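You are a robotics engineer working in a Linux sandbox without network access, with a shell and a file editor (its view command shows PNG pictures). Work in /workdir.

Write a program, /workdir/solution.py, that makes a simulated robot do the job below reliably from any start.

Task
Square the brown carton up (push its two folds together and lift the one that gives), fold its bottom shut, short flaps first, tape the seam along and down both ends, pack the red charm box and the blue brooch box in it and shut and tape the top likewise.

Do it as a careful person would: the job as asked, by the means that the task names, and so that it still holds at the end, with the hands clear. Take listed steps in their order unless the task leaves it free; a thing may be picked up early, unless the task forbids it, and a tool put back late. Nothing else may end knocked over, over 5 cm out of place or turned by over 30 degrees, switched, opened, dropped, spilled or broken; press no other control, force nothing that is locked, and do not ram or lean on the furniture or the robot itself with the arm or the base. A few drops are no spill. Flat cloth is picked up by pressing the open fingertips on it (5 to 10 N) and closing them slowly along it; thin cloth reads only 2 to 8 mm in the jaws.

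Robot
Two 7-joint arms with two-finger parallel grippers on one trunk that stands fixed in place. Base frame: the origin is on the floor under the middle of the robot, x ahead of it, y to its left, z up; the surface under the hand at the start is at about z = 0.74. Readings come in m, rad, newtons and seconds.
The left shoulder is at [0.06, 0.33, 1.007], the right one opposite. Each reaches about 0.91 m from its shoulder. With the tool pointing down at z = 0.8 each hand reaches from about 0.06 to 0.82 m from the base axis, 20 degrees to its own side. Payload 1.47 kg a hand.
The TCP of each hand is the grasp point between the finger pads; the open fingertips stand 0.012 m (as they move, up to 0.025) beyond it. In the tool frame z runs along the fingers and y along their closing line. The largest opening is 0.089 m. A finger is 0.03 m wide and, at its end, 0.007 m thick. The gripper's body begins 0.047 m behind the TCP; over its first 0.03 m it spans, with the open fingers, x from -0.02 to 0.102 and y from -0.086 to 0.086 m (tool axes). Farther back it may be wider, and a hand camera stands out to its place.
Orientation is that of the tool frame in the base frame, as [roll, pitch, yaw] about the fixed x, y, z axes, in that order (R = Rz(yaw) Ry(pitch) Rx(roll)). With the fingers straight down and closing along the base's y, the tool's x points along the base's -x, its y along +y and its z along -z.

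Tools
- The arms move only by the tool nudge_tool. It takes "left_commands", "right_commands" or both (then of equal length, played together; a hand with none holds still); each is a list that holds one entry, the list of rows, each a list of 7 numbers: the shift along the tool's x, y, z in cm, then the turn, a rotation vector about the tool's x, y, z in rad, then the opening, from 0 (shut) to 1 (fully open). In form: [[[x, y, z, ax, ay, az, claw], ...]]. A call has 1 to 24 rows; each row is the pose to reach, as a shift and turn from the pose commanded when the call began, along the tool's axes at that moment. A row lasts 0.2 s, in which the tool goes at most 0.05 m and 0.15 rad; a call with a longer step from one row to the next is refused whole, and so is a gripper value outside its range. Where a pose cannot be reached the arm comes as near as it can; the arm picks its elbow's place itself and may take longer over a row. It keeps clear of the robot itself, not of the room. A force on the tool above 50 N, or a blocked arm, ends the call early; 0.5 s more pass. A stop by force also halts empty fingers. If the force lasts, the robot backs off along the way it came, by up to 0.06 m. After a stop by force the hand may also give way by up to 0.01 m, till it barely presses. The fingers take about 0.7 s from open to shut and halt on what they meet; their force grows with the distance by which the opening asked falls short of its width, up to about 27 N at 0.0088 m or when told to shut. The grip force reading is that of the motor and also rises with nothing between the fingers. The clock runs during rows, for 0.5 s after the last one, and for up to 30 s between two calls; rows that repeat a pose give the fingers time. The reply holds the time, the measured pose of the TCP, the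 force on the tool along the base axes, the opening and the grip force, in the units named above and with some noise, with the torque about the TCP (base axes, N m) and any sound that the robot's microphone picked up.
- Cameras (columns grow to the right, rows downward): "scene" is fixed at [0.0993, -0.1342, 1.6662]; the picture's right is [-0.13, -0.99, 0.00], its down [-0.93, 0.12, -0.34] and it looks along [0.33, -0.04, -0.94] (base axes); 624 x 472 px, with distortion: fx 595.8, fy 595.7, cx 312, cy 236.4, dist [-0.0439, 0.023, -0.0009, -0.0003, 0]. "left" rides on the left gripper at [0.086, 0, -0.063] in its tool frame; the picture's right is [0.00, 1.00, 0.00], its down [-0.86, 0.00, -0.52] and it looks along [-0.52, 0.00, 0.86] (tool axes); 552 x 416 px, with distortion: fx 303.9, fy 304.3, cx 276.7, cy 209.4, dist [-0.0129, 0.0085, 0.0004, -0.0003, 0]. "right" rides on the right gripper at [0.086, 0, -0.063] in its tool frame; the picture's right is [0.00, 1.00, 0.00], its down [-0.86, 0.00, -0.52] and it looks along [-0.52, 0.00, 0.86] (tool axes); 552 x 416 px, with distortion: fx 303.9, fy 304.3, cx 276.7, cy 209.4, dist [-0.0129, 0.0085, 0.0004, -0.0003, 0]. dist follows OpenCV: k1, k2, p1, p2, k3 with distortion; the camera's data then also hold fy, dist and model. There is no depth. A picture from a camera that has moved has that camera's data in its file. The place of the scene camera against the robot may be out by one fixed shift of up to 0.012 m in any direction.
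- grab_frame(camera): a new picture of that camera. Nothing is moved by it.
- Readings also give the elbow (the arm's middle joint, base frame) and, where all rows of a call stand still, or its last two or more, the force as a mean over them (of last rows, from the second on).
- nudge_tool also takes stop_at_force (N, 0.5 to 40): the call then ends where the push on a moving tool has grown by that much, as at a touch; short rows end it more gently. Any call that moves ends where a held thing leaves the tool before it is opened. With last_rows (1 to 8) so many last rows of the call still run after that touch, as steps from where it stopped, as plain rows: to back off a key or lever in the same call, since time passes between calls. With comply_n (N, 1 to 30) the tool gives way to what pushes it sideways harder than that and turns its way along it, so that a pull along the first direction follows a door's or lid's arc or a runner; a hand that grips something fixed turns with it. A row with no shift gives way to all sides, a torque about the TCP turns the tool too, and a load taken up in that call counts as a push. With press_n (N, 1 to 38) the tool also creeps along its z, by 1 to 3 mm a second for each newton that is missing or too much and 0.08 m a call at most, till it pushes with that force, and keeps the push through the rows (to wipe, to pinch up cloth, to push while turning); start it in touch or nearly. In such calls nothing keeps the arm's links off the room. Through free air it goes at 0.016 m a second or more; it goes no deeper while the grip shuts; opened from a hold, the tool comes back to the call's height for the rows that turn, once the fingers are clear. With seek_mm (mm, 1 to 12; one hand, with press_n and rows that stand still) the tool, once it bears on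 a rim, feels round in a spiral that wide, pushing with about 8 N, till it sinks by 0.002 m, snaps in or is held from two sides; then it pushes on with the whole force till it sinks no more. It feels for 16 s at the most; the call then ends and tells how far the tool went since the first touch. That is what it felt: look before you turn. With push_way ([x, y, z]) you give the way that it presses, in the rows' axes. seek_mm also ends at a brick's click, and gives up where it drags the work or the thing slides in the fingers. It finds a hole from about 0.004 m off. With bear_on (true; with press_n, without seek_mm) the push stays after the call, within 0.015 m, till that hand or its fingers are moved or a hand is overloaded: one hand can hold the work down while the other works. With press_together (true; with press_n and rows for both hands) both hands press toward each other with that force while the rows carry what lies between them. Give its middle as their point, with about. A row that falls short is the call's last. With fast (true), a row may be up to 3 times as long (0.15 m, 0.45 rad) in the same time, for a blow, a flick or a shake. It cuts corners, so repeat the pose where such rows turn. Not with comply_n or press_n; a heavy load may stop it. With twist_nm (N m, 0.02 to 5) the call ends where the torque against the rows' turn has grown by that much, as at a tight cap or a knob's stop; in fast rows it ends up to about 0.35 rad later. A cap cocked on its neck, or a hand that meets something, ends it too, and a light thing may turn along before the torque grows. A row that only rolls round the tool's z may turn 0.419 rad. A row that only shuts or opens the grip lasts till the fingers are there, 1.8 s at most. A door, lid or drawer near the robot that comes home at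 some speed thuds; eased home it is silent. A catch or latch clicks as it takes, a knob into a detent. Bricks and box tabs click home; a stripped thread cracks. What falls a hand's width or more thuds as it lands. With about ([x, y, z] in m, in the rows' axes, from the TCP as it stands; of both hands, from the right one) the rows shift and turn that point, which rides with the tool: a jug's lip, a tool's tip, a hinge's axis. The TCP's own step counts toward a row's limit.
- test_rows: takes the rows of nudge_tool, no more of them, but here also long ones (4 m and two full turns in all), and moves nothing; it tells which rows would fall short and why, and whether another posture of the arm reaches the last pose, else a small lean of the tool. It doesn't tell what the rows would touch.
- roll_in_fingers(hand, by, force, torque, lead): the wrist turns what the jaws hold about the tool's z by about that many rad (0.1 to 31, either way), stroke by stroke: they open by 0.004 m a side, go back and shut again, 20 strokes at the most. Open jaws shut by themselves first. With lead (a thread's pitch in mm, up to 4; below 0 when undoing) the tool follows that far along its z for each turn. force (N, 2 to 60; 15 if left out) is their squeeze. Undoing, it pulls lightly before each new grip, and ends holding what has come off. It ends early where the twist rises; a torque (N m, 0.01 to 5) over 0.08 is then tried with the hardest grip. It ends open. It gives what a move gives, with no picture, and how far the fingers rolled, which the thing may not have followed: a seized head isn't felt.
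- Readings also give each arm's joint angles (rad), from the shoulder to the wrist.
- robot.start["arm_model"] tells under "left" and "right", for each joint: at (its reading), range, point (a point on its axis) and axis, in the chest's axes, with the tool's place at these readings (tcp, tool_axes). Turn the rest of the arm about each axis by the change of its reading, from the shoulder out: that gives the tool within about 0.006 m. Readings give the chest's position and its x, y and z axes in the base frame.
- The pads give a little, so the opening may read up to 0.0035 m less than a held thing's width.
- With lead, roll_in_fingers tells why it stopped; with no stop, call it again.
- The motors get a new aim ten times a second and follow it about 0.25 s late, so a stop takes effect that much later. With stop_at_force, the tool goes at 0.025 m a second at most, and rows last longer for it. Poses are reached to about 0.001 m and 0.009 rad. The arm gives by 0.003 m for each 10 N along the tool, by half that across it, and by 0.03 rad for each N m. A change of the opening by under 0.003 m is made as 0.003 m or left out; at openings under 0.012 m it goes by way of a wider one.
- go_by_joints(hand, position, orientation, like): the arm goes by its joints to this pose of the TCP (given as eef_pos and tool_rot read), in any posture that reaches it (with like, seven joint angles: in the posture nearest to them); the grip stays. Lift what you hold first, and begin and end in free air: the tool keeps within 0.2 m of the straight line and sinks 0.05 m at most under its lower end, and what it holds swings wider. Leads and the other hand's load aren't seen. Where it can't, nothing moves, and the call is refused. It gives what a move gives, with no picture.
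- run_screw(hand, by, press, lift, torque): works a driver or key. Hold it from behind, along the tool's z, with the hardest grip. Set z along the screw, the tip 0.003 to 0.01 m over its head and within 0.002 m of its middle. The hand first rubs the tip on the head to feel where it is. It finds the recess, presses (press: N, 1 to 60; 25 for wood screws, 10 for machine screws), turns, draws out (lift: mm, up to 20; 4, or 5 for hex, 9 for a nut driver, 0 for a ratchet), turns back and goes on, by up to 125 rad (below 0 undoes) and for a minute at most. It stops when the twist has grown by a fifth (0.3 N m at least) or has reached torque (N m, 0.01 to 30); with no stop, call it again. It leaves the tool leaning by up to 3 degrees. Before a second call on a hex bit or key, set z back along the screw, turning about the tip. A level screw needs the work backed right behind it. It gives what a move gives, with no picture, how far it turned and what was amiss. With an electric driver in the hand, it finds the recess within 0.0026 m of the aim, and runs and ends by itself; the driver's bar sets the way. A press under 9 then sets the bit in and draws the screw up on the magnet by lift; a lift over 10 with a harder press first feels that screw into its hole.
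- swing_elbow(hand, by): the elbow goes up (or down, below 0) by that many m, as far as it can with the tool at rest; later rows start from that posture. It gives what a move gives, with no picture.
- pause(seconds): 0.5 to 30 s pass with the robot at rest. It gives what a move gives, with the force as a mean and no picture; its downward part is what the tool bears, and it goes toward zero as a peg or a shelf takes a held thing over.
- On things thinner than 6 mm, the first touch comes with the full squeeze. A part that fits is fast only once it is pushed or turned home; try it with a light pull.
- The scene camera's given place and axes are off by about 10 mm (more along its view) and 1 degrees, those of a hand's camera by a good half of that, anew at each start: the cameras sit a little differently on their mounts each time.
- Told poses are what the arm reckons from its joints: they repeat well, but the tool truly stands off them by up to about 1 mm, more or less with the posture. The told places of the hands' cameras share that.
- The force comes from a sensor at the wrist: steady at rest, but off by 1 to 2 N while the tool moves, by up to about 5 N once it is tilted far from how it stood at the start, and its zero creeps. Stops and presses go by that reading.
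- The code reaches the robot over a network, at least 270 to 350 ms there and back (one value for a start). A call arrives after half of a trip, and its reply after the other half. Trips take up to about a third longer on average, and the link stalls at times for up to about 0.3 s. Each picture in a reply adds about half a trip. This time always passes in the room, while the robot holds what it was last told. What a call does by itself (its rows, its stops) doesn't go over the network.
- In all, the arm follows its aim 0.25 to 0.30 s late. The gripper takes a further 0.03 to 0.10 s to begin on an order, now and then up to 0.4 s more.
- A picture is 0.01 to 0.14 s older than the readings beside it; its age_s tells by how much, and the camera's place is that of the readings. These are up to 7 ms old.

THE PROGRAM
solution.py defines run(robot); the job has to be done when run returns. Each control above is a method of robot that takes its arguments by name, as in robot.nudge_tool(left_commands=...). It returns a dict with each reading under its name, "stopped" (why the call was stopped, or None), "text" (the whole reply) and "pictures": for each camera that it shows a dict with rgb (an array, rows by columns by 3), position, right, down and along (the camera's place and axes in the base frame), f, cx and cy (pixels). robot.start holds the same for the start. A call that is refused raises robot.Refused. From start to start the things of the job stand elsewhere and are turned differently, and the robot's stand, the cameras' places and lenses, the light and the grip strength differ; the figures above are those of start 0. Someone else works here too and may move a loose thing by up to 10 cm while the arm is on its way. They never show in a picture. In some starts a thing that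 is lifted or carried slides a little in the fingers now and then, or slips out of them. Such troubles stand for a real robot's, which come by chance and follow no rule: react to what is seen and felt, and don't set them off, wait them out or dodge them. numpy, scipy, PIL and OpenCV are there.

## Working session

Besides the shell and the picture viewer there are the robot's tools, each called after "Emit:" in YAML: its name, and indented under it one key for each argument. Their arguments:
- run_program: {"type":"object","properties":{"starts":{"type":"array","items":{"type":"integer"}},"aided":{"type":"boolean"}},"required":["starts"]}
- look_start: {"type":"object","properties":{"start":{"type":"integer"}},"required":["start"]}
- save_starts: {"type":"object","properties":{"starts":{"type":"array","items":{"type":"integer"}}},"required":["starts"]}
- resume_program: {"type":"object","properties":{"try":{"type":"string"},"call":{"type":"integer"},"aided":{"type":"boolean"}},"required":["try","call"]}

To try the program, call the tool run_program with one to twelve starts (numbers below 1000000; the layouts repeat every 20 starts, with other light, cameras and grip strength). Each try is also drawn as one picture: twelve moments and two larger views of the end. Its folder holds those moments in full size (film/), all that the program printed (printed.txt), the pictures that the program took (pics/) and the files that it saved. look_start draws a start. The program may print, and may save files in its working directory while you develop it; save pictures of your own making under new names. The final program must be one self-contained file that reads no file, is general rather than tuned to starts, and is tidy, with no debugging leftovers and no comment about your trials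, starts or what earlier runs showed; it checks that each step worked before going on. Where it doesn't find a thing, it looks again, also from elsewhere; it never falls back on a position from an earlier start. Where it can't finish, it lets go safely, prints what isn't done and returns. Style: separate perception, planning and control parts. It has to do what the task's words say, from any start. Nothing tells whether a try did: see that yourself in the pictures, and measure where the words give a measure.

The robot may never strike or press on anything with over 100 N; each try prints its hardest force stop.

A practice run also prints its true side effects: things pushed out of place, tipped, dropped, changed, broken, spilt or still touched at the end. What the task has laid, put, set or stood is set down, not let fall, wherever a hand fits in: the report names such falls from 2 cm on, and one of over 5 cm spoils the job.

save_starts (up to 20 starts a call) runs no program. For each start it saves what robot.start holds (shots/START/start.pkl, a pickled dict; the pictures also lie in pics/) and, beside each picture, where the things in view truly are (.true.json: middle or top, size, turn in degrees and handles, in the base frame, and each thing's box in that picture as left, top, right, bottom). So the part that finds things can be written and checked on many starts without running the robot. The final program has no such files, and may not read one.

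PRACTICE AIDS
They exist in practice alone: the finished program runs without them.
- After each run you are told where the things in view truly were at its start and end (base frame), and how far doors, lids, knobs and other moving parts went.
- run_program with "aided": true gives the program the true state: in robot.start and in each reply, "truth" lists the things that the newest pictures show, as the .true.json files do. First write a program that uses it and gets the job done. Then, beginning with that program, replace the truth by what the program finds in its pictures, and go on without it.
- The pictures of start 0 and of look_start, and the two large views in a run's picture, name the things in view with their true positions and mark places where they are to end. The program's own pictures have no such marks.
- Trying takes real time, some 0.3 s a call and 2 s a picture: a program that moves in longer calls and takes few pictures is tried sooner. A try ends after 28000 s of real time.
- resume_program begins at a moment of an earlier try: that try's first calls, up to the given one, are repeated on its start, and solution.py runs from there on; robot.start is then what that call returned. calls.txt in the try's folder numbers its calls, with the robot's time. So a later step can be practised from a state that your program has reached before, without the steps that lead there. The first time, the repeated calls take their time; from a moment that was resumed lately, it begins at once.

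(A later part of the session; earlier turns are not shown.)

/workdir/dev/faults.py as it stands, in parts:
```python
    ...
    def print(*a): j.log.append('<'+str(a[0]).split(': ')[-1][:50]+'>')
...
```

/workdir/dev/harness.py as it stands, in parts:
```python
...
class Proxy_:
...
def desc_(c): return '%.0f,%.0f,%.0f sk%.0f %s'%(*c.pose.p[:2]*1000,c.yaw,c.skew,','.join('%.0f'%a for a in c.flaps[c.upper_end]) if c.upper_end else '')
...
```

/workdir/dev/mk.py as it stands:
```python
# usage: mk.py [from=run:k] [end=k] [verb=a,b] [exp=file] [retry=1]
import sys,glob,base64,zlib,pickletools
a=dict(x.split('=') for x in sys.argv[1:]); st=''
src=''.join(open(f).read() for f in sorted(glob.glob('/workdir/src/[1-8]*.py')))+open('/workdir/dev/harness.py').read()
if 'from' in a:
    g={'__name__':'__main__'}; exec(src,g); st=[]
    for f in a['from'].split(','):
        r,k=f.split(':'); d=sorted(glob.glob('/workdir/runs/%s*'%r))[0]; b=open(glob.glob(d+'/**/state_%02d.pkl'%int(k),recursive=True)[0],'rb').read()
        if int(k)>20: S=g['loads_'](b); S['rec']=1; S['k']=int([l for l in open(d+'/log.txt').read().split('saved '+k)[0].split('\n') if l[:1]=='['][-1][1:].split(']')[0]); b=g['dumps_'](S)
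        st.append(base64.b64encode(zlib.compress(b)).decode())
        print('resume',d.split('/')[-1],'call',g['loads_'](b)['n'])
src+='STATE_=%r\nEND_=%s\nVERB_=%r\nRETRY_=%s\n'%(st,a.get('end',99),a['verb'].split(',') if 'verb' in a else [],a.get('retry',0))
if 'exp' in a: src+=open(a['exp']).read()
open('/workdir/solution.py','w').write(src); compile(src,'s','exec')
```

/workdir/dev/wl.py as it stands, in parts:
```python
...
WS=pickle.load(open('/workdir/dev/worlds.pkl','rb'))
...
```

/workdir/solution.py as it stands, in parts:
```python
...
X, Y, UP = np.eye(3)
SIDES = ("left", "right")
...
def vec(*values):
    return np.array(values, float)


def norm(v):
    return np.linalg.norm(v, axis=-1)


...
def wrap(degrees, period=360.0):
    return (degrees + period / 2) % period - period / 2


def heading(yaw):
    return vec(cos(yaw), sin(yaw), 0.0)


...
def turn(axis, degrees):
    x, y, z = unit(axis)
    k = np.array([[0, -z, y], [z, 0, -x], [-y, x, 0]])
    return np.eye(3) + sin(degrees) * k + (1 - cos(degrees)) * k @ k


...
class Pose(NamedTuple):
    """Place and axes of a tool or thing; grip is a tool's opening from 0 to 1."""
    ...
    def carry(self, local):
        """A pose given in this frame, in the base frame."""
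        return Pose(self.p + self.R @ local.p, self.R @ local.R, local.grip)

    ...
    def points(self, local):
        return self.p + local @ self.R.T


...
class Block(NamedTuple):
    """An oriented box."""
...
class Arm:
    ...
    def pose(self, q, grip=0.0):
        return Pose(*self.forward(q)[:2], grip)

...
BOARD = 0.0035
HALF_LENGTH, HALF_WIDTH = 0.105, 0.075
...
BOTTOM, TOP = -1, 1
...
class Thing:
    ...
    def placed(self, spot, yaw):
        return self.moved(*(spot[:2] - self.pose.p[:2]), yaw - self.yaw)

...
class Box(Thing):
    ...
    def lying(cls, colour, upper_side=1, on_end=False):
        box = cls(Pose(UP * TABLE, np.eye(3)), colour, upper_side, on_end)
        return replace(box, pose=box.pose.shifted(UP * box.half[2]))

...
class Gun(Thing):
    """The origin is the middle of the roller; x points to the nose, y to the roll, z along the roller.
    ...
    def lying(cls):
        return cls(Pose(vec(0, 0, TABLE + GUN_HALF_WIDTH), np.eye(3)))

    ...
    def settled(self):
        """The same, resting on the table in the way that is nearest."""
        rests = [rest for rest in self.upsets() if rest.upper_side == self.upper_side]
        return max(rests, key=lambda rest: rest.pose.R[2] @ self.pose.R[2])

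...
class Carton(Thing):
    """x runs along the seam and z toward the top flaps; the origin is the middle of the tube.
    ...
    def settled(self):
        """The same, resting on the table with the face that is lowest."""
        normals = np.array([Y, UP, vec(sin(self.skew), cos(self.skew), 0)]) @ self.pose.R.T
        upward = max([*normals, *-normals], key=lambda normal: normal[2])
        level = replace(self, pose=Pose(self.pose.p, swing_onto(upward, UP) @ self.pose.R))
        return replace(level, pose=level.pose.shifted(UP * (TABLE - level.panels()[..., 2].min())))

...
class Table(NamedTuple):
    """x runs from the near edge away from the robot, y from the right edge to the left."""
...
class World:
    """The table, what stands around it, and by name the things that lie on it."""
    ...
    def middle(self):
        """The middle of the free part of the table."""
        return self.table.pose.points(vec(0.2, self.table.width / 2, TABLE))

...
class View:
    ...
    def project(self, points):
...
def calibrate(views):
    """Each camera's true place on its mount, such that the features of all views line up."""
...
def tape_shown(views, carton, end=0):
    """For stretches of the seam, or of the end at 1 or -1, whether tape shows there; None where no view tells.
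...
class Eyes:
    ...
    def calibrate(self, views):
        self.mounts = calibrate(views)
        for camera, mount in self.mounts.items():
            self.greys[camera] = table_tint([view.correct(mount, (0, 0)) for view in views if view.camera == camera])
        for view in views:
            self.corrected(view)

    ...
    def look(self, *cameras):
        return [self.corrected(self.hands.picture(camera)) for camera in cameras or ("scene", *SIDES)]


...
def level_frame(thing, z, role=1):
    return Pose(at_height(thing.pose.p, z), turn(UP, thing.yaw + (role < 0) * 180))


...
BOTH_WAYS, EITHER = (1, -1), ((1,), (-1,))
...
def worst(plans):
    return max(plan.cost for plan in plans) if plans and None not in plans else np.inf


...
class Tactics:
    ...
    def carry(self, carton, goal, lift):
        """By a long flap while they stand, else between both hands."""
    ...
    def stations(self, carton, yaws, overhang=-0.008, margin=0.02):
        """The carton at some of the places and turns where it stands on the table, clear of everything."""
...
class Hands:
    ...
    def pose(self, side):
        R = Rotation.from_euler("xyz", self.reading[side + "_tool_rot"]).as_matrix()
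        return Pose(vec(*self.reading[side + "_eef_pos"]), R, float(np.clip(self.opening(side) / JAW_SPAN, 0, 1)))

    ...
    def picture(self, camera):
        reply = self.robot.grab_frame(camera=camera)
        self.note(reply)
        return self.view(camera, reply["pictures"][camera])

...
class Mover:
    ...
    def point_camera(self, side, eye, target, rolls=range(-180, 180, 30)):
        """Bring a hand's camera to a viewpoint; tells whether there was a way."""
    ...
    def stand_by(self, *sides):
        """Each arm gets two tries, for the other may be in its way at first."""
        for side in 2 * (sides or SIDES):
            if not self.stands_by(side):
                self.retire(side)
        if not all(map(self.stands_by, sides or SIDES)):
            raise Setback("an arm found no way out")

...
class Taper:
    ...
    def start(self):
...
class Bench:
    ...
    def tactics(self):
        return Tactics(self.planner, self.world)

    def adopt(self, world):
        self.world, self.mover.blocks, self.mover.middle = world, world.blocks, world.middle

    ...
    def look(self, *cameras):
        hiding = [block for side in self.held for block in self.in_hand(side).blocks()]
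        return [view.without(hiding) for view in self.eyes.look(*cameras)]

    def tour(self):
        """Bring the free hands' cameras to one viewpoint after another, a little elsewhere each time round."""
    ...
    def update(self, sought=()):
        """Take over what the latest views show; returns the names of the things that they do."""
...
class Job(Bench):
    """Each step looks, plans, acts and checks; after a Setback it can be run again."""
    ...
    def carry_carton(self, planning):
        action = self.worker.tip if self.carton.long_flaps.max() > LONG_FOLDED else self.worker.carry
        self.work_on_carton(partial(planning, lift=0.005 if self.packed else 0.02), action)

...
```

```bash
cd /workdir && cat dev/harness.py; cat dev/dry.py
```

```text
# ---------------- dev harness ----------------
import pickle,base64,io,time,traceback,zlib
np.set_printoptions(precision=3,suppress=True,linewidth=200)
G_=globals()
class Pk_(pickle.Pickler):
    def persistent_id(s,o):
        n=getattr(o,'__name__',None)
        return n if isinstance(n,str) and callable(o) and G_.get(n) is o and getattr(o,'__module__','')==G_['Pose'].__module__ else None
class Un_(pickle.Unpickler):
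    def persistent_load(s,n): return Held_ if n=='Held' else G_.get(n)
class Held_(tuple):
    def __new__(c,*a): return Held(*a[:2],a[2] if len(a)>2 else 0.55 if a[0].name=="tape gun" else 1.0)
def dumps_(o): b=io.BytesIO(); Pk_(b).dump(o); return b.getvalue()
def loads_(b): return Un_(io.BytesIO(b)).load()
class Proxy_:
    def __init__(s,r,n,extra): s.r=r; s.n=n; s.start={**extra,**r.start}; s.Refused=r.Refused; s.T={}; s.last=s.start; s.live={}
    def __getattr__(s,k):
        def f(**a):
            s.n+=1
            try: rep=getattr(s.r,k)(**a)
            except s.Refused as e:
                print('   #%d REFUSED'%s.n,k,str(e)[:80],*([a['hand'],vec(*s.last[a['hand']+'_joint angles']),vec(*a['like']),'other',vec(*s.last[other(a['hand'])+'_joint angles'])] if k=='go_by_joints' else [])); raise
            s.last={**s.last,**rep}
            t=rep.get('truth') or []; s.live={x['name']:x for x in (t['things'] if isinstance(t,dict) else t)}; s.T.update(s.live)
            h=[l for l in rep['text'].split('\n') if l.startswith('heard')]
            open('q.txt','a').write('%d %s %s\n'%(s.n,k,' '.join(str(x) for d in SIDES for x in [*s.last[d+'_joint angles'],*s.last[d+'_wrist_force'],s.last[d+'_opening']])))
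            odd=[l for l in rep['text'].split('\n') if l and not l.startswith(('left_','right_','clock','chest','heard','stopped','truth')) and k!='grab_frame']
            if odd: open('odd.txt','a').write('%d %s\n'%(s.n,' | '.join(odd)[:400]))
            if rep['stopped'] or (h and set(h[0][6:].replace(',','').split())-{'rip'}): print('   #%d %s'%(s.n,k),(rep['stopped'] or '')[:70],*h)
            return rep
        return f
def angles_(T):
    g=lambda n:'%.0f'%T['brown carton '+n]['now'] if 'brown carton '+n in T else '?'
    fl=[','.join(g('%s %s flap'%(w,e)) for w in ('left','right','front','back')).replace('-0','0') for e in ('bottom','top')]
    c=T.get('brown carton',{'centre':[0,0]})['centre']
    return 'sk%s %s @%.0f,%.0f'%(g('left wall'),' '.join(e+f for e,f in zip('BT',fl) if set(f)-set('01,?')),c[0]*1000,c[1]*1000)
def err_(th,T):
    n={'carton':'brown carton','red box':'red charm box','blue box':'blue brooch box','tape gun':'red tape gun'}[th.name]
    if n not in T: return '?'
    c=vec(*T[n]['centre'])
    if th.name=='carton':
        w=th.panels()[[6,9]].mean(1); p=w[norm(w-c).argmin()]; dy=wrap(th.yaw-T[n]['yaw'],90)
    elif th.name=='tape gun': p=th.pose.points(vec(-0.1415,0.0505,0)); dy=wrap(th.yaw-T[n]['yaw'])
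    else: p=th.pose.p; dy=wrap(th.yaw-T[n]['yaw']+90,180)
    return '%.0f,%.0f,%.0f/%.1f'%(*(p-c)*1000,dy)
def desc_(c): return '%.0f,%.0f,%.0f sk%.0f %s'%(*c.pose.p[:2]*1000,c.yaw,c.skew,','.join('%.0f'%a for a in c.flaps[c.upper_end]) if c.upper_end else '')
def save_(job,k):
    if not job.world: return
    s=dict(k=k,clock=job.hands.reading['clock'],n=job.hands.robot.n,job={a:getattr(job,a) for a in vars(job) if a not in('hands','planner','eyes','mover','worker','views','approach','troubles')},
           hands={a:getattr(job.hands,a) for a in('aim','load')},eyes={a:getattr(job.eyes,a) for a in('mounts','greys')},
           mover={a:getattr(job.mover,a) for a in('standing_by',)},random=job.planner.random,
           extra={a:job.hands.robot.start[a] for a in('arm_model','chest position','chest axes')})
    open('state_%02d.pkl'%k,'wb').write(dumps_(s))
def spy_(job,R):
    view0=job.hands.view; log=[]
    def view(camera,pic):
        hulls=[job.hands.arms[s].hull(job.hands.joints(s),hand_spheres(job.hands.pose(s).grip)) for s in SIDES]
        d={**pic,'rgb':cv2.imencode('.png',np.asarray(pic['rgb'],np.uint8))[1]}
        rec=dict(n=R.n,camera=camera,pic=d,spheres=np.concatenate([np.c_[c,r] for c,r in hulls]),T=dict(R.live),world=job.world,held=job.held,tools={s:job.hands.pose(s) for s in SIDES},mounts=job.eyes.mounts,greys=job.eyes.greys)
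        open('v%04d.pkl'%R.n,'wb').write(dumps_(rec)); return view0(camera,pic)
    job.hands.view=view
    def wrapg(name,fmt):
        f=G_[name]
        def g(*a,**k):
            r=f(*a,**k); m=fmt(r,*a,**k)
            if m: print('   #%d'%R.n,m)
            return r
        G_[name]=g
    def seen(r,*a,**k):
        if __import__('sys')._getframe(2).f_code.co_name=='close_in': return 'last %s s%.2f d%.0f'%(r.thing.name,r.support,r.thing.distance(a[2][0])*1000)
        if r.thing.name=='carton': return 'see %s s%.2f err %s | %s'%(desc_(r.thing),r.support,err_(r.thing,R.T),angles_(R.T) if R.T else '')
        if r.support<enough_support(r.thing)+0.1 or r.thing.distance(a[2][0])>0.006: return 'see %s s%.2f err %s up %s at %s %.0f'%(r.thing.name,r.support,err_(r.thing,R.T),r.thing.pose.R[2].round(1),r.thing.pose.p[:2],r.thing.yaw)
    wrapg('follow_up',seen)
    wrapg('tape_shown',lambda r,v,c,e=0:'tape %d %s'%(e,''.join({True:'y',False:'N',None:'?'}[x] for x in r)))
    wrapg('refine_held',lambda r,v,th,pinch:'held %s s%.2f d %s %s err %s'%(th.name,r.support,(th.pose.inverse().carry(r.thing.pose).p*1000).round(0),np.degrees(to_rotvec(th.pose.R.T@r.thing.pose.R)).round(1),err_(r.thing,R.T)))
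    ap=job.approach
    def approach(name,planning):
        t0=time.time(); plan,paths=ap(name,planning); th=job.world.things[name]
        print('   #%d at %s cost %.2f %s err %s %s'%(R.n,name,plan.cost,{s[0]:t.choice for s,t in plan.tracks.items() if len(str(t.choice))<50},err_(th,R.T),'-> '+desc_(plan.goal) if isinstance(plan.goal,Carton) else '')); return plan,paths
    job.approach=approach
    be=job.hands.bear
    def bear(ways,force,unloaded,give):
        n=R.n; p={s:job.hands.aim[s].p for s in ways}; r=be(ways,force,unloaded,give); s=list(ways)[0]
        print('     #%d bear %s %.1f/%.1f in %d by %.0f o%.1f %s'%(R.n,s[0],r,force,R.n-n,(job.hands.aim[s].p-p[s])@ways[s]*1000,job.hands.opening(s)*1000,'rip%d'%job.hands.heard.count('rip') if s in job.held else '')); return r
    job.hands.bear=bear
    if VERB_:
        pl=job.worker.play
        def play(paths,*st,**k):
            if len(st)>1 and any(x+'*' in VERB_ for x in st):
                for x in st: play(paths,x,**k)
                return
            if st[0]+'*' in VERB_:
                for i in range(len(next(iter(paths.values()))[st[0]])): play({s:{st[0]+'.':[p[st[0]][i]]} for s,p in paths.items()},st[0]+'.',**k)
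                return
            try: return pl(paths,*st,**k)
            finally:
                H=job.hands
                if st[-1] in VERB_ or st[-1][-1]==".": print('     #%d %s'%(R.n,st[-1]),*('%s F%s e%s o%.1f'%(s[0],H.force(s).round(1),((H.pose(s).p-H.aim[s].p)*1000).round(0),H.opening(s)*1000) for s in paths),angles_(R.T) if R.T else '')
        job.worker.play=play
def run(robot):
    import builtins
    def print_(*a):
        with open('log.txt','a') as f: builtins.print(*a,file=f)
        if str(a[0])[:4] in('Coul','Not ','FAIL','end '): builtins.print(' '.join(map(str,a))[:600 if a[0][:4]=='FAIL' else 130])
    G_['print']=print_
    S=min((loads_(zlib.decompress(base64.b64decode(s))) for s in STATE_),key=lambda S:abs(S.get('clock',0)-robot.start['clock'])) if STATE_ else None
    R=Proxy_(robot,S['n'] if S else 0,S['extra'] if S else {}); job=Job(R); k0=0
    if S:
        k0=S['k']; vars(job).update(S['job']); vars(job.hands).update(S['hands']); vars(job.eyes).update(S['eyes']); vars(job.mover).update(S['mover']); job.planner.random=S['random']; job.adopt(job.world); job.packed=[Box.lying(b.split()[0]) if isinstance(b,str) else b for b in job.packed]
        for d,h in job.held.items(): job.mover.cares[d]=carrying_cares(h.grasp,job.world.table)
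        if S['job'].get('gun_home'): job.homes['tape gun']=S['job']['gun_home']
    spy_(job,R); t0=time.time()
    if 'PRE_' in G_: PRE_(job,R)
    if 'EXP_' in G_: return EXP_(job,R)
    if S and S.get('rec'): job.recover()
    for k,(name,step) in enumerate(job.steps()):
        if k<k0: continue
        if k: save_(job,k)
        if k>=(END_ if END_>0 else k0-END_): break
        print('[%d] %s #%d t=%.0f real %.0f cpu %.0f'%(k,name,R.n,job.hands.reading['clock'],time.time()-t0,time.process_time()))
        try:
            if hasattr(job,'attempt') and RETRY_:
                if not job.attempt(name,step): job.give_up(); break
            else: step()
        except Exception as e:
            print('FAIL #%d'%R.n,repr(e) if isinstance(e,Setback) else traceback.format_exc()[-900:]); break
    else: save_(job,17)
    print('end #%d t=%.0f real %.0f'%(R.n,job.hands.reading['clock'],time.time()-t0))
# kinematic dry run of the real Job: python3 dev/dry.py <starts>  (start>=100: layout s%20 jittered)
exec(open('/workdir/dev/wl.py').read())
import traceback
V=os.environ.get('V')
class Kin:
    class Refused(Exception): pass
    def __init__(s,k):
        s.start=start(k%20); s.h=Hands(Fake(s.start)); s.q={d:s.h.joints(d) for d in SIDES}; s.cmd={d:s.h.pose(d) for d in SIDES}; s.n=0; s.gap=(1,0)
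    def rep(s):
        s.n+=1; r=dict(text='heard: rip, snap',stopped=None)
        for d in SIDES:
            p=s.h.arms[d].pose(s.q[d]); r.update({d+'_eef_pos':p.p,d+'_tool_rot':Rotation.from_matrix(p.R).as_euler('xyz'),d+'_joint angles':s.q[d],d+'_opening':s.cmd[d].grip*JAW_SPAN})
        return r
    def pause(s,**k): return s.rep()
    def go_by_joints(s,hand,like,**k): s.q[hand]=vec(*like); s.cmd[hand]=s.h.arms[hand].pose(s.q[hand],s.cmd[hand].grip); return s.rep()
    def nudge_tool(s,**k):
        for d in SIDES:
            c=s.cmd[d]
            for r in k.get(d+'_commands',[[]])[0]:
                p=c.carry(Pose(vec(*r[:3])/100,Rotation.from_rotvec(r[3:6]).as_matrix(),r[6])); s.q[d],_=s.h.arms[d].solve(p.p,p.R,s.q[d],3); s.cmd[d]=p
        return s.rep()
rng=np.random.default_rng(0)
TRUE={}; F=os.environ.get('F')
def refine(views,thing): return Sighting(thing,0.0 if thing.name in TRUE else 1.0)
def tape_shown(*a): return [None]
def follow_up(views,world,guesses,anywhere=False):
    g=guesses[0]
    if g.name in TRUE: return Sighting(TRUE.pop(g.name),1.0)
    return Sighting(g.moved(*rng.normal(size=3)*(0.003,0.003,1.0)) if len(guesses)>1 else g,1.0)
Hands.bear=lambda s,w,f,*a:f
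Hands.holds=lambda s,d:bool(len(s.load[d])) or sys._getframe(1).f_code.co_name!='withdraw'
Eyes.look=lambda s,*c:[]
def grasp_(self,paths,width): pass
Worker.grasp=grasp_
Worker.square=lambda s,p:s.play(p,'down','pop','rise','pin','overfold','back','leave')
def jitter(k):
    r=np.random.default_rng(k); W,_=world(k%20)
    if k<100: return W
    for n in list(W.things):
        for _ in range(200):
            t=W.things[n].moved(*r.normal(size=3)*{'carton':(0.02,0.03,25),'tape gun':(0.02,0.015,6)}.get(n,(0.04,0.04,60)))
            c=np.concatenate([b.corners() for b in t.blocks()]); c=np.concatenate([(c[:,None]*a+c*(1-a)).reshape(-1,3) for a in (0,.17,.33,.5)])
            if W.room(c,n)>0.006 and W.table.inset(c).min()>(-0.02 if n=='carton' else 0.015): W.things[n]=t; break
    return W
class Dry(Job):
    def survey(s): list(s.tour()); s.adopt(jitter(s.k))
    def present_grasp(s,d): return s.held[d].grasp
    def is_inside(s,b): return b.name not in TRUE and b.name not in s.world.things
    def scatter(s,th,spread,upset):
        W=s.world
        for i in range(2000):
            t=th.upsets()[s.r.choice(len(th.upsets()),p=[.5,.2,.2,.1] if isinstance(th,Box) else [.4,.3,.15,.15])] if upset else th
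            t=t.moved(*s.r.normal(size=3)*(spread*(1+i/100),spread*(1+i/100),40 if upset else 10))
            c=np.concatenate([b.corners() for b in t.blocks()]); c=np.concatenate([(c[:,None]*a+c*(1-a)).reshape(-1,3) for a in (0,.17,.33,.5)])
            if W.room(c,t.name)>0.002 and W.table.inset(c).min()>-0.01: return t
    def fault(s,kind,name):
        key=(kind,name,len(s.packed))
        if not F or kind not in F or ('b' if 'box' in name else 'g' if 'gun' in name else 'c') not in F or key in s.done: return False
        s.done.add(key); return True
    def drop(s,d):
        th=s.held[d].thing; now=s.in_hand(d); u=s.r.uniform(); t=s.scatter(th.placed(th.pose.p*(1-u)+(now if 'h' in F else s.carton).pose.p*u,th.yaw+u*wrap(now.yaw-th.yaw)),0.06 if 'h' in F else 0.04,True)
        TRUE[th.name]=t; s.lost[th.name]=s.let_go(d); s.log.append('DROP%d'%t.upper_side); s.last=(copy(s.world).having(t),); raise Setback('')
    def right_gun(s):
        u=s.locate(Gun.name).upper_side; super().right_gun(); g=s.lost.get(Gun.name); s.log.append('R%d>%d'%(u,g.upper_side) if g else 'RPASS')
    def sound_grasp(s,d,lee):
        if s.fault('d',s.held[d].thing.name): s.drop(d)
        return super().sound_grasp(d,lee)
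    def approach(s,name,planning):
        if name in s.world.things and s.fault('m',name): TRUE[name]=s.scatter(s.world.things[name],0.045,False); s.log.append('MOVE'); s.last=(s.world.having(TRUE[name]),)
        plan,paths=super().approach(name,planning); f=getattr(plan.skill(s.world.things[name]),'func').__name__
        s.log.append('%s%s'%(f[:4],'' if plan.cost<1 else ' %.1f'%plan.cost)); 
        if V: print(s.log[-1],plan.goal and (plan.goal.pose.p,plan.goal.yaw),'%.0f'%(time.time()-t0),flush=True)
        return plan,paths
    def tape_is_missing(s):
        pc=s.mover.point_camera; n=[]
        def f(side,eye,t,*a): r=pc(side,eye,t,*a); n.append('y' if r else '.'); return r
        s.mover.point_camera=f; r=super().tape_is_missing(); del s.mover.point_camera; s.log.append(''.join(n)); return r
    def tape(s,e): s.log.append('TAPE %.1f'%worst(s.tactics.tape(s.carton))); super().tape(e)
if __name__=='__main__':
  for k in map(int,sys.argv[1:]):
    R=Kin(k); j=Dry(R); j.k=k; j.log=[]; j.done=set(); j.r=np.random.default_rng(k+1000*int(os.environ.get('S',0))); t0=time.time(); pr=print
    def print(*a,**kw): pr(*a,**kw) if V else j.log.append('<'+' '.join(map(str,a))[:110]+'>')
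    try: j.do()
    except Exception: j.log.append(traceback.format_exc()[-700:])
    print=pr; print(k,'n%d %.0fs'%(R.n,time.time()-t0),*j.log,flush=True)
```

```bash
cd /workdir && cat dev/wl.py; grep -n "class Eyes" -A42 src/70_hands.py; grep -n "class Carton" -A125 src/25_things.py | grep -n "def \|: .* = \|^[0-9]*-    [a-z_]*:" ; grep -n "def carry" -A16 src/60_tactics.py
```

```text
exec(open('/workdir/dev/ld.py').read())
WS=pickle.load(open('/workdir/dev/worlds.pkl','rb'))
H=Hands(Fake(start(0))); P=Planner(H.arms)
def world(s):
    (tp,_,w),lf,th=WS[s]; W=World(Table(Pose(*tp),w),[Block(*b) for b in lf])
    for t in (Carton.flat(),Box.lying('red'),Box.lying('blue'),Gun.lying()): W.things[t.name]=t.placed(*th[t.name])
    return W,Tactics(P,W)
def standing(end):
    return Carton(Pose(np.zeros(3),frame(UP*end,X))).settled()
def why(side,skill,choice,blocks,work=(),load=NO_LOAD,seeds=12):
    arm=P.arms[side]; path=skill(*choice); st=[k for k,v in path.items() for _ in v]; path=sum(path.values(),[])
    p=np.array([x.p for x in path]); R=np.array([x.R for x in path]); hand=np.array([np.r_[hand_spheres(x.grip),load] for x in path])
    body=len(hand[0])-len(load)-FINGER_SPHERES; tool=p[:,None]+hand[...,:3]@R.swapaxes(-1,-2); gaps=block_gaps(tool,hand[0,:,3],blocks)
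    gaps[...,:body]=np.minimum(gaps[...,:body],tool[...,:body,2]-hand[0,:body,3]-TABLE)-0.003
    s=norm(p-0.22*R[...,2]-arm.shoulder); k=np.unravel_index(gaps.argmin(),gaps.shape)
    o='%s %s room %.3f@%s/%d stretch %.2f-%.2f'%(side,choice if len(str(choice))<40 else '',gaps.min(),st[k[0]],k[1],s.min(),s.max())
    q=arm.seeds(p[:1],R[:1],seeds)[0]; Q=np.zeros((len(q),0,7))
    for t in range(len(p)):
        q,m=arm.solve(p[t],R[t],q,8 if t==0 else 4,0.1*(t==0)*(np.arange(len(q))%2)[:,None]); g=(m<0.001)&(arm.leeway(q)>0.12)
        if not g.any(): return print(o,'IK lost at',t,st[t],m.min().round(4),q[m.argmin()].round(2))
        q,Q=q[g],np.concatenate([Q,q[:,None]],1)[g]
    c,r=arm.hull(Q,hand); L=slice(Arm.TRUNK,len(Arm.LINKS))
    print(o,'n',len(Q),'link',np.minimum(block_gaps(c[...,L,:],r[L],[*blocks,*work]),c[...,L,2]-r[L]-TABLE).min((1,2)).max().round(3),'self',self_gap(c,r).min(1).max().round(3))
def pairwhy(skill,vl,vr,blocks,work=()):
    a=P.tracks('left',skill,[vl],blocks,work); b=P.tracks('right',skill,[vr],blocks,work)
    if not a: why('left',skill,vl,blocks,work)
    if not b: why('right',skill,vr,blocks,work)
    if a and b:
        x,y=max(itertools.product(a,b),key=lambda t:t[0].gap(t[1])-0.001*(t[0].cost+t[1].cost)); G=sphere_gap(x.centres,x.radii,y.centres,y.radii); t=G.argmin(); g=norm(x.centres[t][:,None]-y.centres[t])-x.radii[:,None]-y.radii
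        print('cost %.2f %.2f gap %.3f at %d %s spheres'%(x.cost,y.cost,G[t],t,x.stages[t]),np.array(np.unravel_index(g.argmin(),g.shape))-16,'q',x.q.min(0).round(1),x.q.max(0).round(1),y.q.min(0).round(1),y.q.max(0).round(1))
def top(W,*extra,label=''):
    S=300; im=np.full((250,370,3),255,np.uint8)
    def px(p): return np.int32(np.c_[(0.45-p[:,1])*S,(0.92-p[:,0])*S])
    def poly(p,c): cv2.polylines(im,[cv2.convexHull(px(p))],True,c,1,cv2.LINE_AA)
    poly(W.table.pose.points(np.array([(0,0,0),(0,W.table.width,0),(TABLE_DEPTH,0,0),(TABLE_DEPTH,W.table.width,0.)])),(120,120,120))
    for b in W.fixtures[:4]: poly(b.corners(),(0,0,0))
    for n,t in W.things.items():
        for b in t.blocks(): poly(b.corners(),{'carton':(150,100,0),'red box':(255,0,0),'blue box':(0,0,255),'tape gun':(255,120,0)}[n])
    for t in extra: poly(t.blocks()[0].corners(),(0,170,0))
    cv2.putText(im,str(label),(4,16),0,0.55,(0,0,0),1); return im
7:243-    skew: float = 90.0
8:244-    flaps: dict = field(default_factory=lambda: {BOTTOM: np.zeros(4), TOP: np.zeros(4)})
9:245-    taped: tuple = ()
13:249-    def flat(cls):
17:253-    def upper_end(self):
22:258-    def yaw(self):
27:263-    def short_flaps(self):
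31:267-    def long_flaps(self):
35:271-    def floor_height(self):
39:275-    def lid_height(self):
42:278-    def panels(self):
59:295-    def skin(self):
67:303-    def settled(self):
74:310-    def opened(self, skew):
79:315-    def folded(self, short=None, long=None):
87:323-    def sealed(self):
90:326-    def tipped(self, axis, by):
95:331-    def upsets(self):
98:334-    def bounds(self, origin):
103:339-    def blocks(self):
106:342-    def solids(self):
109:345-    def marks(self):
119:355-    def varied(self, x):
125:361-    def doubts(self):
110:    def carry(self, carton, goal, lift):
111-        """By a long flap while they stand, else between both hands."""
112-        if carton.long_flaps.max() > LONG_FOLDED:
113-            return cheapest(self.tip(carton, axis, 0, goal) for axis in (0, 1))
114-        if not self.passes(self.slides(carton, goal)):
115-            return None
116-        return self.one_handed(carton, lambda seen: partial(carrying, seen, goal, lift),
117-                               list(itertools.product(BOTH_WAYS, BOTH_WAYS)), goal)
118-
119-    def fold_short(self, carton, deepest=SHORT_FOLD):
120-        return self.two_handed(carton, lambda seen: partial(short_folding, seen, deepest), [()])
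121-
122-    def fold_long(self, carton):
123-        lead = np.diff(carton.long_flaps)[0] * carton.upper_end
124-        return cheapest(self.two_handed(carton, lambda seen, first=first: partial(long_folding, seen, first), [()])
125-                        for first in BOTH_WAYS if first * lead > -20)
126-
--
347:    def carry_for(self, carton, need, lift):
348-        stations = self.stations(carton, carton.yaw + np.arange(-120, 121, 8))
349-        return self.best_move(carton, stations, need, lambda there: self.carry(carton, there, lift))
350-
351:    def carry_aside(self, carton, home, lift):
352-        """Carry the carton well away from a fallen gun, and leave the gun's own place free."""
353-        def gap(there):
354-            return there.blocks()[0].distance(skin).min()
355-
356-        def suits(there):
357-            then = self.given(there)
358-            return gap(there) > gap(carton) + 0.04 and then.world.room_around(home) > 0.025 and then.take_gun(home)
359-
360-        skin = self.world.things[Gun.name].skin()
361-        stations = sorted(self.stations(carton, carton.yaw + np.arange(-60, 61, 10)), key=gap, reverse=True)
362-        return first_fair(self.carry(carton, there, lift) for there in filter(suits, stations))
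363-
364-    def tips(self, carton, end):
365-        """The quarter turns that bring an end nearer to being up: axis, sense and the carton after it."""
366-        turns = [(axis, sense, carton.tipped(carton.pose.R[:, axis], 90 * sense).settled())
367-                 for axis in (0, 1) for sense in BOTH_WAYS if abs(carton.pose.R[2, axis]) < 0.5]
```

```bash
cd /workdir && grep -n "^def taping" -B22 -A42 src/55_skills.py; grep -n "def bear" -A26 src/70_hands.py; grep -n "def sealed" -B32 -A6 src/25_things.py
```

```text
161-                      cross=[hold.shifted(UP * 0.13), ready.shifted(UP * 0.03), ready], second=fold)
162-    return located(level_frame(carton, carton.pose.p[2], role), **stages,
163-                   back=[flap_push(hinge, a, 0.056, lean) for a in np.linspace(83, 15, 5)],
164-                   leave=[flap_push(hinge, 15, 0.056, lean).shifted(vec(0, 0.04, 0.07))])
165-
166-
167-def shutting(carton, direction, camera, lean, twist):
168-    """Press both long flaps shut ahead of the tape gun, a finger on each."""
169-    R = frame(leaning(heading(twist), lean), heading(twist) * camera)
170-    spot = X * 0.065 + heading(twist) * FINGER_HALF_WIDTH * np.sign(lean)
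171-    steps = ((0.055, 1.0), (0.04, 0.85), (0.03, 0.75), (0.02, 0.62), (0.01, 0.55), (0.003, 0.52), (-0.006, 0.52))
172-    press = [touching(spot + UP * z, UP, R, min(1.0, grip / cos(twist) + abs(twist) / 250)) for z, grip in steps]
173-    return located(level_frame(carton, carton.lid_height, direction), hover=[press[0].shifted(UP * 0.05)], press=press)
174-
175-
176-def steadying(carton, direction, camera, lean, toward):
177-    """Press on the taped part of the lid, behind the tape gun, so that the carton does not slide."""
178-    touch = touching(X * -0.06, UP, frame(leaning(heading(toward), lean), heading(toward) * camera))
179-    return located(level_frame(carton, carton.lid_height, direction),
180-                   hover=[touch.shifted(UP * 0.07)], press=[touch.shifted(-UP * 0.003)])
181-
182-
183:def taping(carton, grasp, direction):
184-    """Roll the gun up one end, along the seam and down the other end, and tilt its blade through the tape."""
185-    def gun(along, height, tilt):
186-        nose = leaning(-X, tilt)
187-        return Pose(vec(along, 0, height), np.column_stack([nose, np.cross(Y, nose), Y])).carry(grasp)
188-
189-    wall, lid, tails = HALF_LENGTH + BOARD + ROLLER, ROLLER - 0.005, (-0.014, -0.031, -0.05)
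190-    return located(
191-        level_frame(carton, carton.lid_height, direction),
192-        hover=[gun(-wall - 0.03, 0.0, 5)],
193-        near=[gun(-wall - 0.012, tails[-1], 5)],
194-        climb=[gun(0.012 - wall, height, 5) for height in reversed(tails)],
195-        onto=[gun(0.007 - wall, 0.004, 5), gun(-0.104, lid + 0.003, 5)],
196-        start=[gun(-0.095, lid, 5), gun(-0.05, lid, 5)],
197-        along=[gun(0.0, lid, 15), gun(0.045, lid - 0.001, 32), gun(0.088, lid - 0.003, 50)],
198-        corner=[gun(wall - 0.008, lid + 0.001, 50), gun(wall + 0.001, 0.002, 50), gun(wall + 0.005, -0.006, 50),
199-                gun(wall + 0.005, tails[0], 50)],
200-        down=[gun(wall - 0.008, height, 50) for height in tails],
201-        cut=[gun(wall - 0.007, tails[-1], 41), gun(wall - 0.004, tails[-1], 35)],
202-        leave=[gun(wall + 0.025, tails[-1] + 0.005, 35), gun(wall + 0.03, 0.06, 35)])
203-
204-
205-def gun_taking(gun):
206-    """Take the gun by its handle. Its nose would droop, but the tilted hand's palm props its tail."""
207-    around = GUN_GRASP.gripping(0.55)
208-    return located(gun.pose, hover=[around.shifted(vec(0.01, 0, 0.085))], near=[around],
209-                   lift=[GUN_GRASP.shifted(UP * 0.03), GUN_GRASP.shifted(vec(0.04, 0, 0.09))])
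210-
211-
212-def righting_course(gun, goal, tilts):
213-    """A fallen gun on its way to a goal, where it may then be tilted onto its roll."""
214-    lift = UP * 0.02 * (gun.propped or not gun.upper_side)
215-    across = [Gun(gun.pose.toward(goal.pose, t).shifted(lift)) for t in np.linspace(0, 1, 7)]
216-    return [gun, *across, *map(goal.rolled, tilts)]
217-
218-
219-def gun_reaching(gun, camera, lean, tailward, cant):
220-    """Bring the jaws round a fallen gun's handle, tailward of the usual grasp, or if that is 0 round its roll."""
221-    up = gun.settled().pose.R[2]
222-    spot, grip = (GUN_GRASP.p - X * tailward, 0.6) if tailward else (ROLL_CENTRE + up * 0.03, 1.0)
223-    around = Pose(spot, turn(X, cant) @ frame(X * sin(lean) - up * cos(lean), X * camera), grip)
224-    return located(gun.pose, hover=[around.shifted(up * 0.085)], near=[around])
225-
127:    def bear(self, ways, force, unloaded, give):
128-        """Shift the hands, each along its way, till they push with a force; give is in metres a newton."""
129-        for tries_left in range(4, -1, -1):
130-            missing = force + np.mean([(self.force(side) - unloaded[side]) @ way for side, way in ways.items()])
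131-            if abs(missing) < 0.15 * force or not tries_left:
132-                return force - missing
133-            by = np.clip(missing * give, -0.004, 0.004)
134-            self.follow({side: [self.aim[side].shifted(way * by)] for side, way in ways.items()})
135-
136-
291-                halves = np.array([edge - unit(edge) * 0.002, face * BOARD / 2, tipward * FLAP / 2])
292-                panels.append(middle + end * UP * hinge + halves[1] + halves[2] + CUBE @ halves)
293-        return self.pose.points(np.array(panels))
294-
295-    def skin(self):
296-        """Points all over its panels."""
297-        a, b = np.meshgrid(np.linspace(0, 1, 6), np.linspace(0, 1, 3))
298-        corners = self.panels()[:, None, :, :]
299-        first = corners[..., 0, :]
300-        return (first + a.reshape(-1, 1) * (corners[..., 4, :] - first)
301-                + b.reshape(-1, 1) * (corners[..., 1, :] - first)).reshape(-1, 3)
302-
303-    def settled(self):
304-        """The same, resting on the table with the face that is lowest."""
305-        normals = np.array([Y, UP, vec(sin(self.skew), cos(self.skew), 0)]) @ self.pose.R.T
306-        upward = max([*normals, *-normals], key=lambda normal: normal[2])
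307-        level = replace(self, pose=Pose(self.pose.p, swing_onto(upward, UP) @ self.pose.R))
308-        return replace(level, pose=level.pose.shifted(UP * (TABLE - level.panels()[..., 2].min())))
309-
310-    def opened(self, skew):
311-        """The same at another skew, with the wall that it lies on where it is."""
312-        by = self.pose.R[:, 0] * HALF_WIDTH * (cos(skew) - cos(self.skew))
313-        return replace(self, skew=skew, pose=self.pose.shifted(by)).settled()
314-
315-    def folded(self, short=None, long=None):
316-        """The same with the upper end's short or long flaps at an angle."""
317-        angles = self.flaps[self.upper_end].copy()
318-        for which, angle in ((slice(0, 2), short), (slice(2, 4), long)):
319-            if angle is not None:
320-                angles[which] = angle
321-        return replace(self, flaps={**self.flaps, self.upper_end: angles})
322-
323:    def sealed(self):
324-        return replace(self.folded(90, 90), taped=(*self.taped, self.upper_end))
325-
326-    def tipped(self, axis, by):
327-        """The same, turned about a level axis, with its lowest point on the table."""
328-        turned = replace(self, pose=Pose(self.pose.p, turn(axis, by) @ self.pose.R))
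329-        return replace(turned, pose=turned.pose.shifted(UP * (TABLE - turned.panels()[..., 2].min())))
```

```bash
cd /workdir && grep -n "class Eyes" -A45 src/*.py | cut -d- -f3-; cat dev/ld.py; grep -n "^class World" -A14 src/25_things.py
```

```text
src/40_watching.py:16:class Eyes:
    """Takes pictures and corrects them by what is known of each camera."""

    def __init__(self, hands):
        self.hands, self.mounts, self.greys = hands, {}, {}

    def calibrate(self, views):
        self.mounts = calibrate(views)
        for camera, mount in self.mounts.items():
            self.greys[camera] = table_tint([view.correct(mount, (0, 0)) for view in views if view.camera == camera])
        for view in views:
            self.corrected(view)

    def corrected(self, view):
        return view.correct(self.mounts[view.camera], self.greys[view.camera])

    def look(self, *cameras):
        return [self.corrected(self.hands.picture(camera)) for camera in cameras or ("scene", *SIDES)]


def first_world(views):
    """The table and all that is on it, from pictures alone."""
    table = find_table(views)
    leaflet = table and find_leaflet(views, table)
    if not table:
        raise Setback("the table was not found")
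    world = World(table, leaflet or [Block.between((0.34, 0, 0), (TABLE_DEPTH, table.width, TABLE + 0.28), table.pose)])
    for thing in (Carton.flat(), Gun.lying(), Box.lying("red"), Box.lying("blue")):
        sighting = find([view.without(distractions(world, thing)) for view in views], thing, table)
        if not believed(sighting):
            raise Setback(f"the {thing.name} was not found")
        world.things[thing.name] = sighting.thing
    world.things["carton"] = right_way_round(views, world.things["carton"]).thing
    return world


def distractions(world, thing):
    """Blocks round the other things, which may hide a small thing or be taken for it."""
    others = [known for name, known in world.things.items() if thing.name not in (name, "carton")]
    return [block for known in others for block in known.blocks()]


def unhidden(views, world, thing):
    """The views, blind where other things are in front of a thing."""
    def in_front(view, block):
        return block.distance(np.linspace(thing.skin(), view.pose.p, 60)).min() < 0.015
import sys,pickle,time,glob,json,os
exec(''.join(open(f).read() for f in sorted(glob.glob('/workdir/src/[1-8]*.py'))))
np.set_printoptions(precision=3,suppress=True,linewidth=200)
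SURV=sorted(glob.glob('/workdir/runs/03[012]_start*/survey.pkl'),key=lambda f:int(f.split('start')[1].split('/')[0]))
def start(s): return pickle.load(open('/workdir/shots/%d/start.pkl'%s,'rb'))
def shot_truth(s):
    T={}
    for f in glob.glob('/workdir/shots/%d/pics/*.true.json'%s):
        d=json.load(open(f)); T.update({t['name']:t for t in (d['things'] if isinstance(d,dict) else d)})
    return T
def survey(f,cal=True):
    s=int(f.split('start')[1].split('/')[0]); data,T=pickle.load(open(f,'rb')); T={**shot_truth(s),**T}
    views=[View(*d) for d in data]
    if cal:
        c=f[:-4]+'_cal.pkl'
        if not os.path.exists(c): pickle.dump({k:tuple(v) for k,v in calibrate(views).items()},open(c,'wb'))
        fx={k:Pose(*v) for k,v in pickle.load(open(c,'rb')).items()}
        for c in fx:
            own=[v for v in views if v.camera==c]
            for v in own: v.correct(fx[c],(0,0))
            g=table_tint(own)
            for v in own: v.correct(fx[c],g)
    return s,views,T
def show(ims,cols=3,scale=1,name='a'):
    w=max(i.shape[1] for i in ims); h=max(i.shape[0] for i in ims); ims=[np.pad(i,((0,h-i.shape[0]),(0,w-i.shape[1]),(0,0))) for i in ims]
    ims+=[ims[0]*0]*(-len(ims)%cols); o=np.vstack([np.hstack(ims[k:k+cols]) for k in range(0,len(ims),cols)])
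    cv2.imwrite('/workdir/view/%s.png'%name,cv2.resize(o[:,:,::-1],None,fx=scale,fy=scale,interpolation=cv2.INTER_AREA))
class Fake:
    def __init__(s,st): s.start=st
390:class World:
391-    """The table, what stands around it, and by name the things that lie on it."""
392-
393-    def __init__(self, table, leaflet):
394-        self.table, self.things = table, {}
395-        wall = (TABLE_DEPTH, -2, 0), (2, 2, 3)
396-        next_table = (-0.15, -2, 0), (1, -0.09, TABLE + 0.06)
397-        next_leaflet = (0.36, -2, 0), (1, -0.13, TABLE + 0.3)
398-        around = [Block.between(*span, table.pose) for span in (wall, next_table, next_leaflet)]
399-        self.fixtures = ROBOT_STAND + leaflet + around
400-
401-    def having(self, thing):
402-        """The same world with a thing at another place."""
403-        world = copy(self)
404-        world.things = {**self.things, thing.name: thing}
```

```bash
cd /workdir && cat > dev/mkends.py <<'E'
# mkends.py start x y yaw : harness that, resumed on a taped carton, turns it and photographs both ends
exec(open('/workdir/dev/wl.py').read())
import base64,subprocess
k=int(sys.argv[1]); x,y,yaw=map(float,sys.argv[2:5]); st=start(k%20)
(tp,_,w),lf,th=WS[k%20]
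def plain(o):
    if isinstance(o,dict): return {a:plain(b) for a,b in o.items()}
    if isinstance(o,(list,tuple)): return [plain(a) for a in o]
    return o.tolist() if hasattr(o,'tolist') else o
D=plain(dict(tp=tp,w=w,lf=lf,gun=th['tape gun'],extra={a:st[a] for a in('arm_model','chest position','chest axes')},c=(x,y,yaw)))
open('/workdir/exp/ends.py','w').write('D_=%r\n'%D+'''
def run(robot):
    R=Proxy_(robot,0,D_['extra']); job=Job(R); A=lambda b:[np.array(a) if isinstance(a,list) else a for a in b]
    W=World(Table(Pose(*A(D_['tp'])),D_['w']),[Block(*A(b)) for b in D_['lf']]); W.things['tape gun']=Gun.lying().placed(*A(D_['gun']))
    x,y,yaw=D_['c']; c=Carton(Pose(vec(x,y,0)+heading(yaw+90)*0.0768,turn(UP,yaw)),flaps={BOTTOM:np.full(4,90.),TOP:np.full(4,90.)},taped=(BOTTOM,TOP)).settled()
    W.things['carton']=c; job.adopt(W)
    job.views=[job.hands.picture(camera) for camera in job.tour()]; job.eyes.calibrate(job.views); print(job.update(),desc_(job.carton))
    T=job.tactics; c=job.carton
    sts=sorted(T.stations(c,c.yaw+np.arange(-100,101,10)),key=lambda s:abs(wrap(s.yaw-90,180))/100+norm(s.pose.p[:2]-W.middle[:2])*2)
    there=next(s for s in sts if worst([T.carry(c,s,0.005)])<3)
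    job.carry_carton(lambda carton,lift:job.tactics.carry(carton,there,lift)); c=job.carton
    for end in BOTH_WAYS:
        wall=level_frame(c,c.lid_height-0.04,end).carry(Pose(X*HALF_LENGTH,np.eye(3)))
        for side,eye in [(s,wall.points(vec(a,b,z))) for a,z in((0.18,0.16),(0.17,0.22),(0.11,0.2)) for b in(0,0.08,-0.08) for s in SIDES]:
            if job.mover.point_camera(side,eye,wall.p):
                v=job.look(side); print('end',end,side,'at',wall.p,tape_shown(v,c,end)); im=np.asarray(R.last['pictures'][side]['rgb'],np.uint8)[...,::-1].copy()
                cv2.imwrite('end%d.png'%end,im)
                g=level_frame(c,c.lid_height,end).points(np.stack(np.broadcast_arrays(HALF_LENGTH+BOARD,np.arange(-0.09,0.09,0.0005),np.arange(0.01,-0.12,-0.0005)[:,None]),-1))
                px=v[0].project(g).astype(np.float32); cv2.imwrite('flat%d.png'%end,cv2.remap(im,px[...,0],px[...,1],cv2.INTER_LINEAR))
                job.mover.stand_by(); break
''')
subprocess.run('python3 /workdir/dev/mk.py exp=/workdir/exp/ends.py',shell=True)
E
python3 dev/mkends.py 243 0.584 -0.117 161; tail -c 300 solution.py
```

```text
np.stack(np.broadcast_arrays(HALF_LENGTH+BOARD,np.arange(-0.09,0.09,0.0005),np.arange(0.01,-0.12,-0.0005)[:,None]),-1))
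                px=v[0].project(g).astype(np.float32); cv2.imwrite('flat%d.png'%end,cv2.remap(im,px[...,0],px[...,1],cv2.INTER_LINEAR))
                job.mover.stand_by(); break
```

Emit:
resume_program:
  try: "108_start243"
  call: 766

```text
start 243: the program ran to its end; ended at 1570 s after 104 calls; force stops 0; side effects: none; picture: runs/109_start243/film.png
truly, at the start (base frame, m): brown carton middle [0.545, -0.128, 0.742], turned -96.0 degrees; red charm box middle [0.623, 0.004, 0.755], turned -94.0 degrees; brown carton inside top [0.501, -0.124, 0.818], turned -96.0 degrees; blue brooch box middle [0.608, 0.129, 0.757], turned 67.0 degrees; brown carton back bottom flap middle [0.442, -0.269, 0.751], turned to 0.0 degrees (shut 90.0, open 0.0); brown carton front bottom flap middle [0.457, -0.119, 0.742], turned to 0.0 degrees (shut 90.0, open 0.0); brown carton left bottom flap middle [0.463, -0.09, 0.748], turned to 0.0 degrees (shut 90.0, open 0.0); brown carton back wall middle [0.53, -0.277, 0.751], turned to 178.0 degrees (shut 90.0, open 0.0); brown carton left wall middle [0.548, -0.098, 0.748], turned to 2.0 degrees (shut 90.0, open 0.0); brown carton back top flap middle [0.619, -0.286, 0.751], turned to 0.0 degrees (shut 90.0, open 0.0); brown carton left top flap middle [0.632, -0.106, 0.748], turned to 0.0 degrees (shut 90.0, open 0.0); brown carton front top flap middle [0.633, -0.137, 0.742], turned to 0.0 degrees (shut 90.0, open 0.0); red tape gun middle [0.543, -0.492, 0.769], turned -1.0 degrees
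truly, at the end (base frame, m): brown carton middle [0.567, -0.207, 0.792], turned -118.0 degrees; brown carton left top flap middle [0.531, -0.114, 0.839], turned to 90.0 degrees (shut 90.0, open 0.0); brown carton back top flap middle [0.462, -0.158, 0.843], turned to 90.3 degrees (shut 90.0, open 0.0)
truly, parts that move: brown carton back bottom flap turns from 90 (shut) to 0 (open) degrees: 0 at the start, -2.3 to 90.3 on the way, 90 at the end; brown carton front bottom flap turns from 90 (shut) to 0 (open) degrees: 0 at the start, -0.1 to 90.7 on the way, 90 at the end; brown carton left bottom flap turns from 90 (shut) to 0 (open) degrees: 0 at the start, 0 to 128.7 on the way, 89.7 at the end; brown carton back wall turns from 90 (shut) to 0 (open) degrees: 178 at the start, 45 to 178 on the way, 92.5 at the end; brown carton left wall turns from 90 (shut) to 0 (open) degrees: 2 at the start, 2 to 135 on the way, 87.5 at the end; brown carton back top flap turns from 90 (shut) to 0 (open) degrees: 0 at the start, -2.3 to 90.3 on the way, 90.3 at the end; brown carton left top flap turns from 90 (shut) to 0 (open) degrees: 0 at the start, 0 to 126.6 on the way, 90 at the end; brown carton front top flap turns from 90 (shut) to 0 (open) degrees: 0 at the start, -1.8 to 90.3 on the way, 90.2 at the end
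{'tape gun', 'carton'} 606,-42,161 sk87 90,90,90,90
end 1 right at [ 0.45  -0.268  0.808] [True, True, True]
end -1 left at [ 0.548 -0.082  0.808] [True, True, True]
```

```bash
cd /workdir; cat > dev/endsheet.py <<'E'
import sys,glob,cv2,numpy as np
rows=[]
for r in sys.argv[2:]:
    d=glob.glob('/workdir/runs/%s*'%r)[0]; t=[]
    for n in('end1','flat1','end-1','flat-1'):
        im=cv2.imread(glob.glob(d+'/**/'+n+'.png',recursive=True)[0]); im=cv2.resize(im,(400,290)); t.append((255*(im/255.)**0.65).astype(np.uint8))
    rows.append(np.hstack(t)); cv2.putText(rows[-1],d.split('/')[-1],(2,16),0,.6,(255,255,0),2)
cv2.imwrite('/workdir/view/%s.png'%sys.argv[1],np.vstack(rows))
E
python3 dev/endsheet.py ends109 109
```

```text
(no output)
```

View /workdir/view/ends109.png

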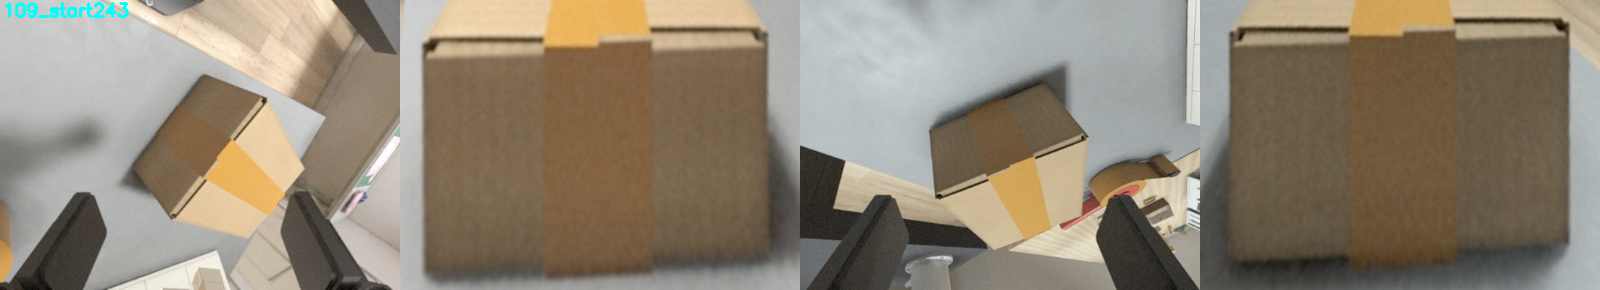

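```bash
cd /workdir && cat src/*.py > solution.py && cmp solution.py bak/solution_108.py; python3 - <<'E'
import glob,cv2,numpy as np
rows=[]
for s in (233,234,240):
    d='runs/108_start%d'%s
    F=sorted((int(f.split('/')[-1].split('_')[0]),f.split('_')[-1][:-4],f) for f in glob.glob(d+'/pics/*.png'))
    print(s,' '.join('%d%s'%(n,c[0]) for n,c,f in F if n>400))
E
```

```text
233 403s 404l 405r 408s 409r 412s 413r 421s 422l 423r 429s 430l 433s 434l 446s 447l 449l 458s 459l 460r 464s 465r 468s 469r 475s 476r 478r 487s 488l 489r 492l 504s 505l 506r 509s 510l 511r 523s 524l 525r 531s 532r 535s 536r 545s 546l 547r 552s 553l 554r 557s 558l 559r 570s 571l 572r 577s 578r 581s 582r 596s 597l 598r 658r 669s 670l 671r 675l
234 401r 406s 407l 410s 411l 419s 420l 421r 425s 426l 429s 430l 436s 437l 439l 450s 451l 452r 456l 461s 462l 465s 466l 472s 473l 475l 486s 487l 488r 492l 500s 501l 502r 505s 506l 507r 515s 516l 517r 520s 521l 524s 525l 535s 536l 537r 542s 543l 544r 547s 548l 549r 560s 561l 562r 567s 568r 571s 572r 588s 589l 590r 647r 657s 658l 659r 663l 667l
240 401s 402l 403r 415s 416l 417r 421s 422r 425s 426r 435s 436l 437r 442s 443l 446s 447l 454s 455l 457l 466s 467l 468r 471s 472r 475s 476r 484s 485r 487r 498s 499l 500r 506s 507l 508r 511s 512l 513r 522s 523l 524r 527s 528r 531s 532r 540s 541l 542r 549s 550l 551r 554s 555l 556r 568s 569l 570r 576s 577r 580s 581r 598s 599l 600r 615r 626s 627l 628r 629s 630l 631r 636s 637r 640s 641r 655s 656l 657r 670r 683s 684l 685r 692s 693l 694r 760r 772s 773l 774r 777l
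```

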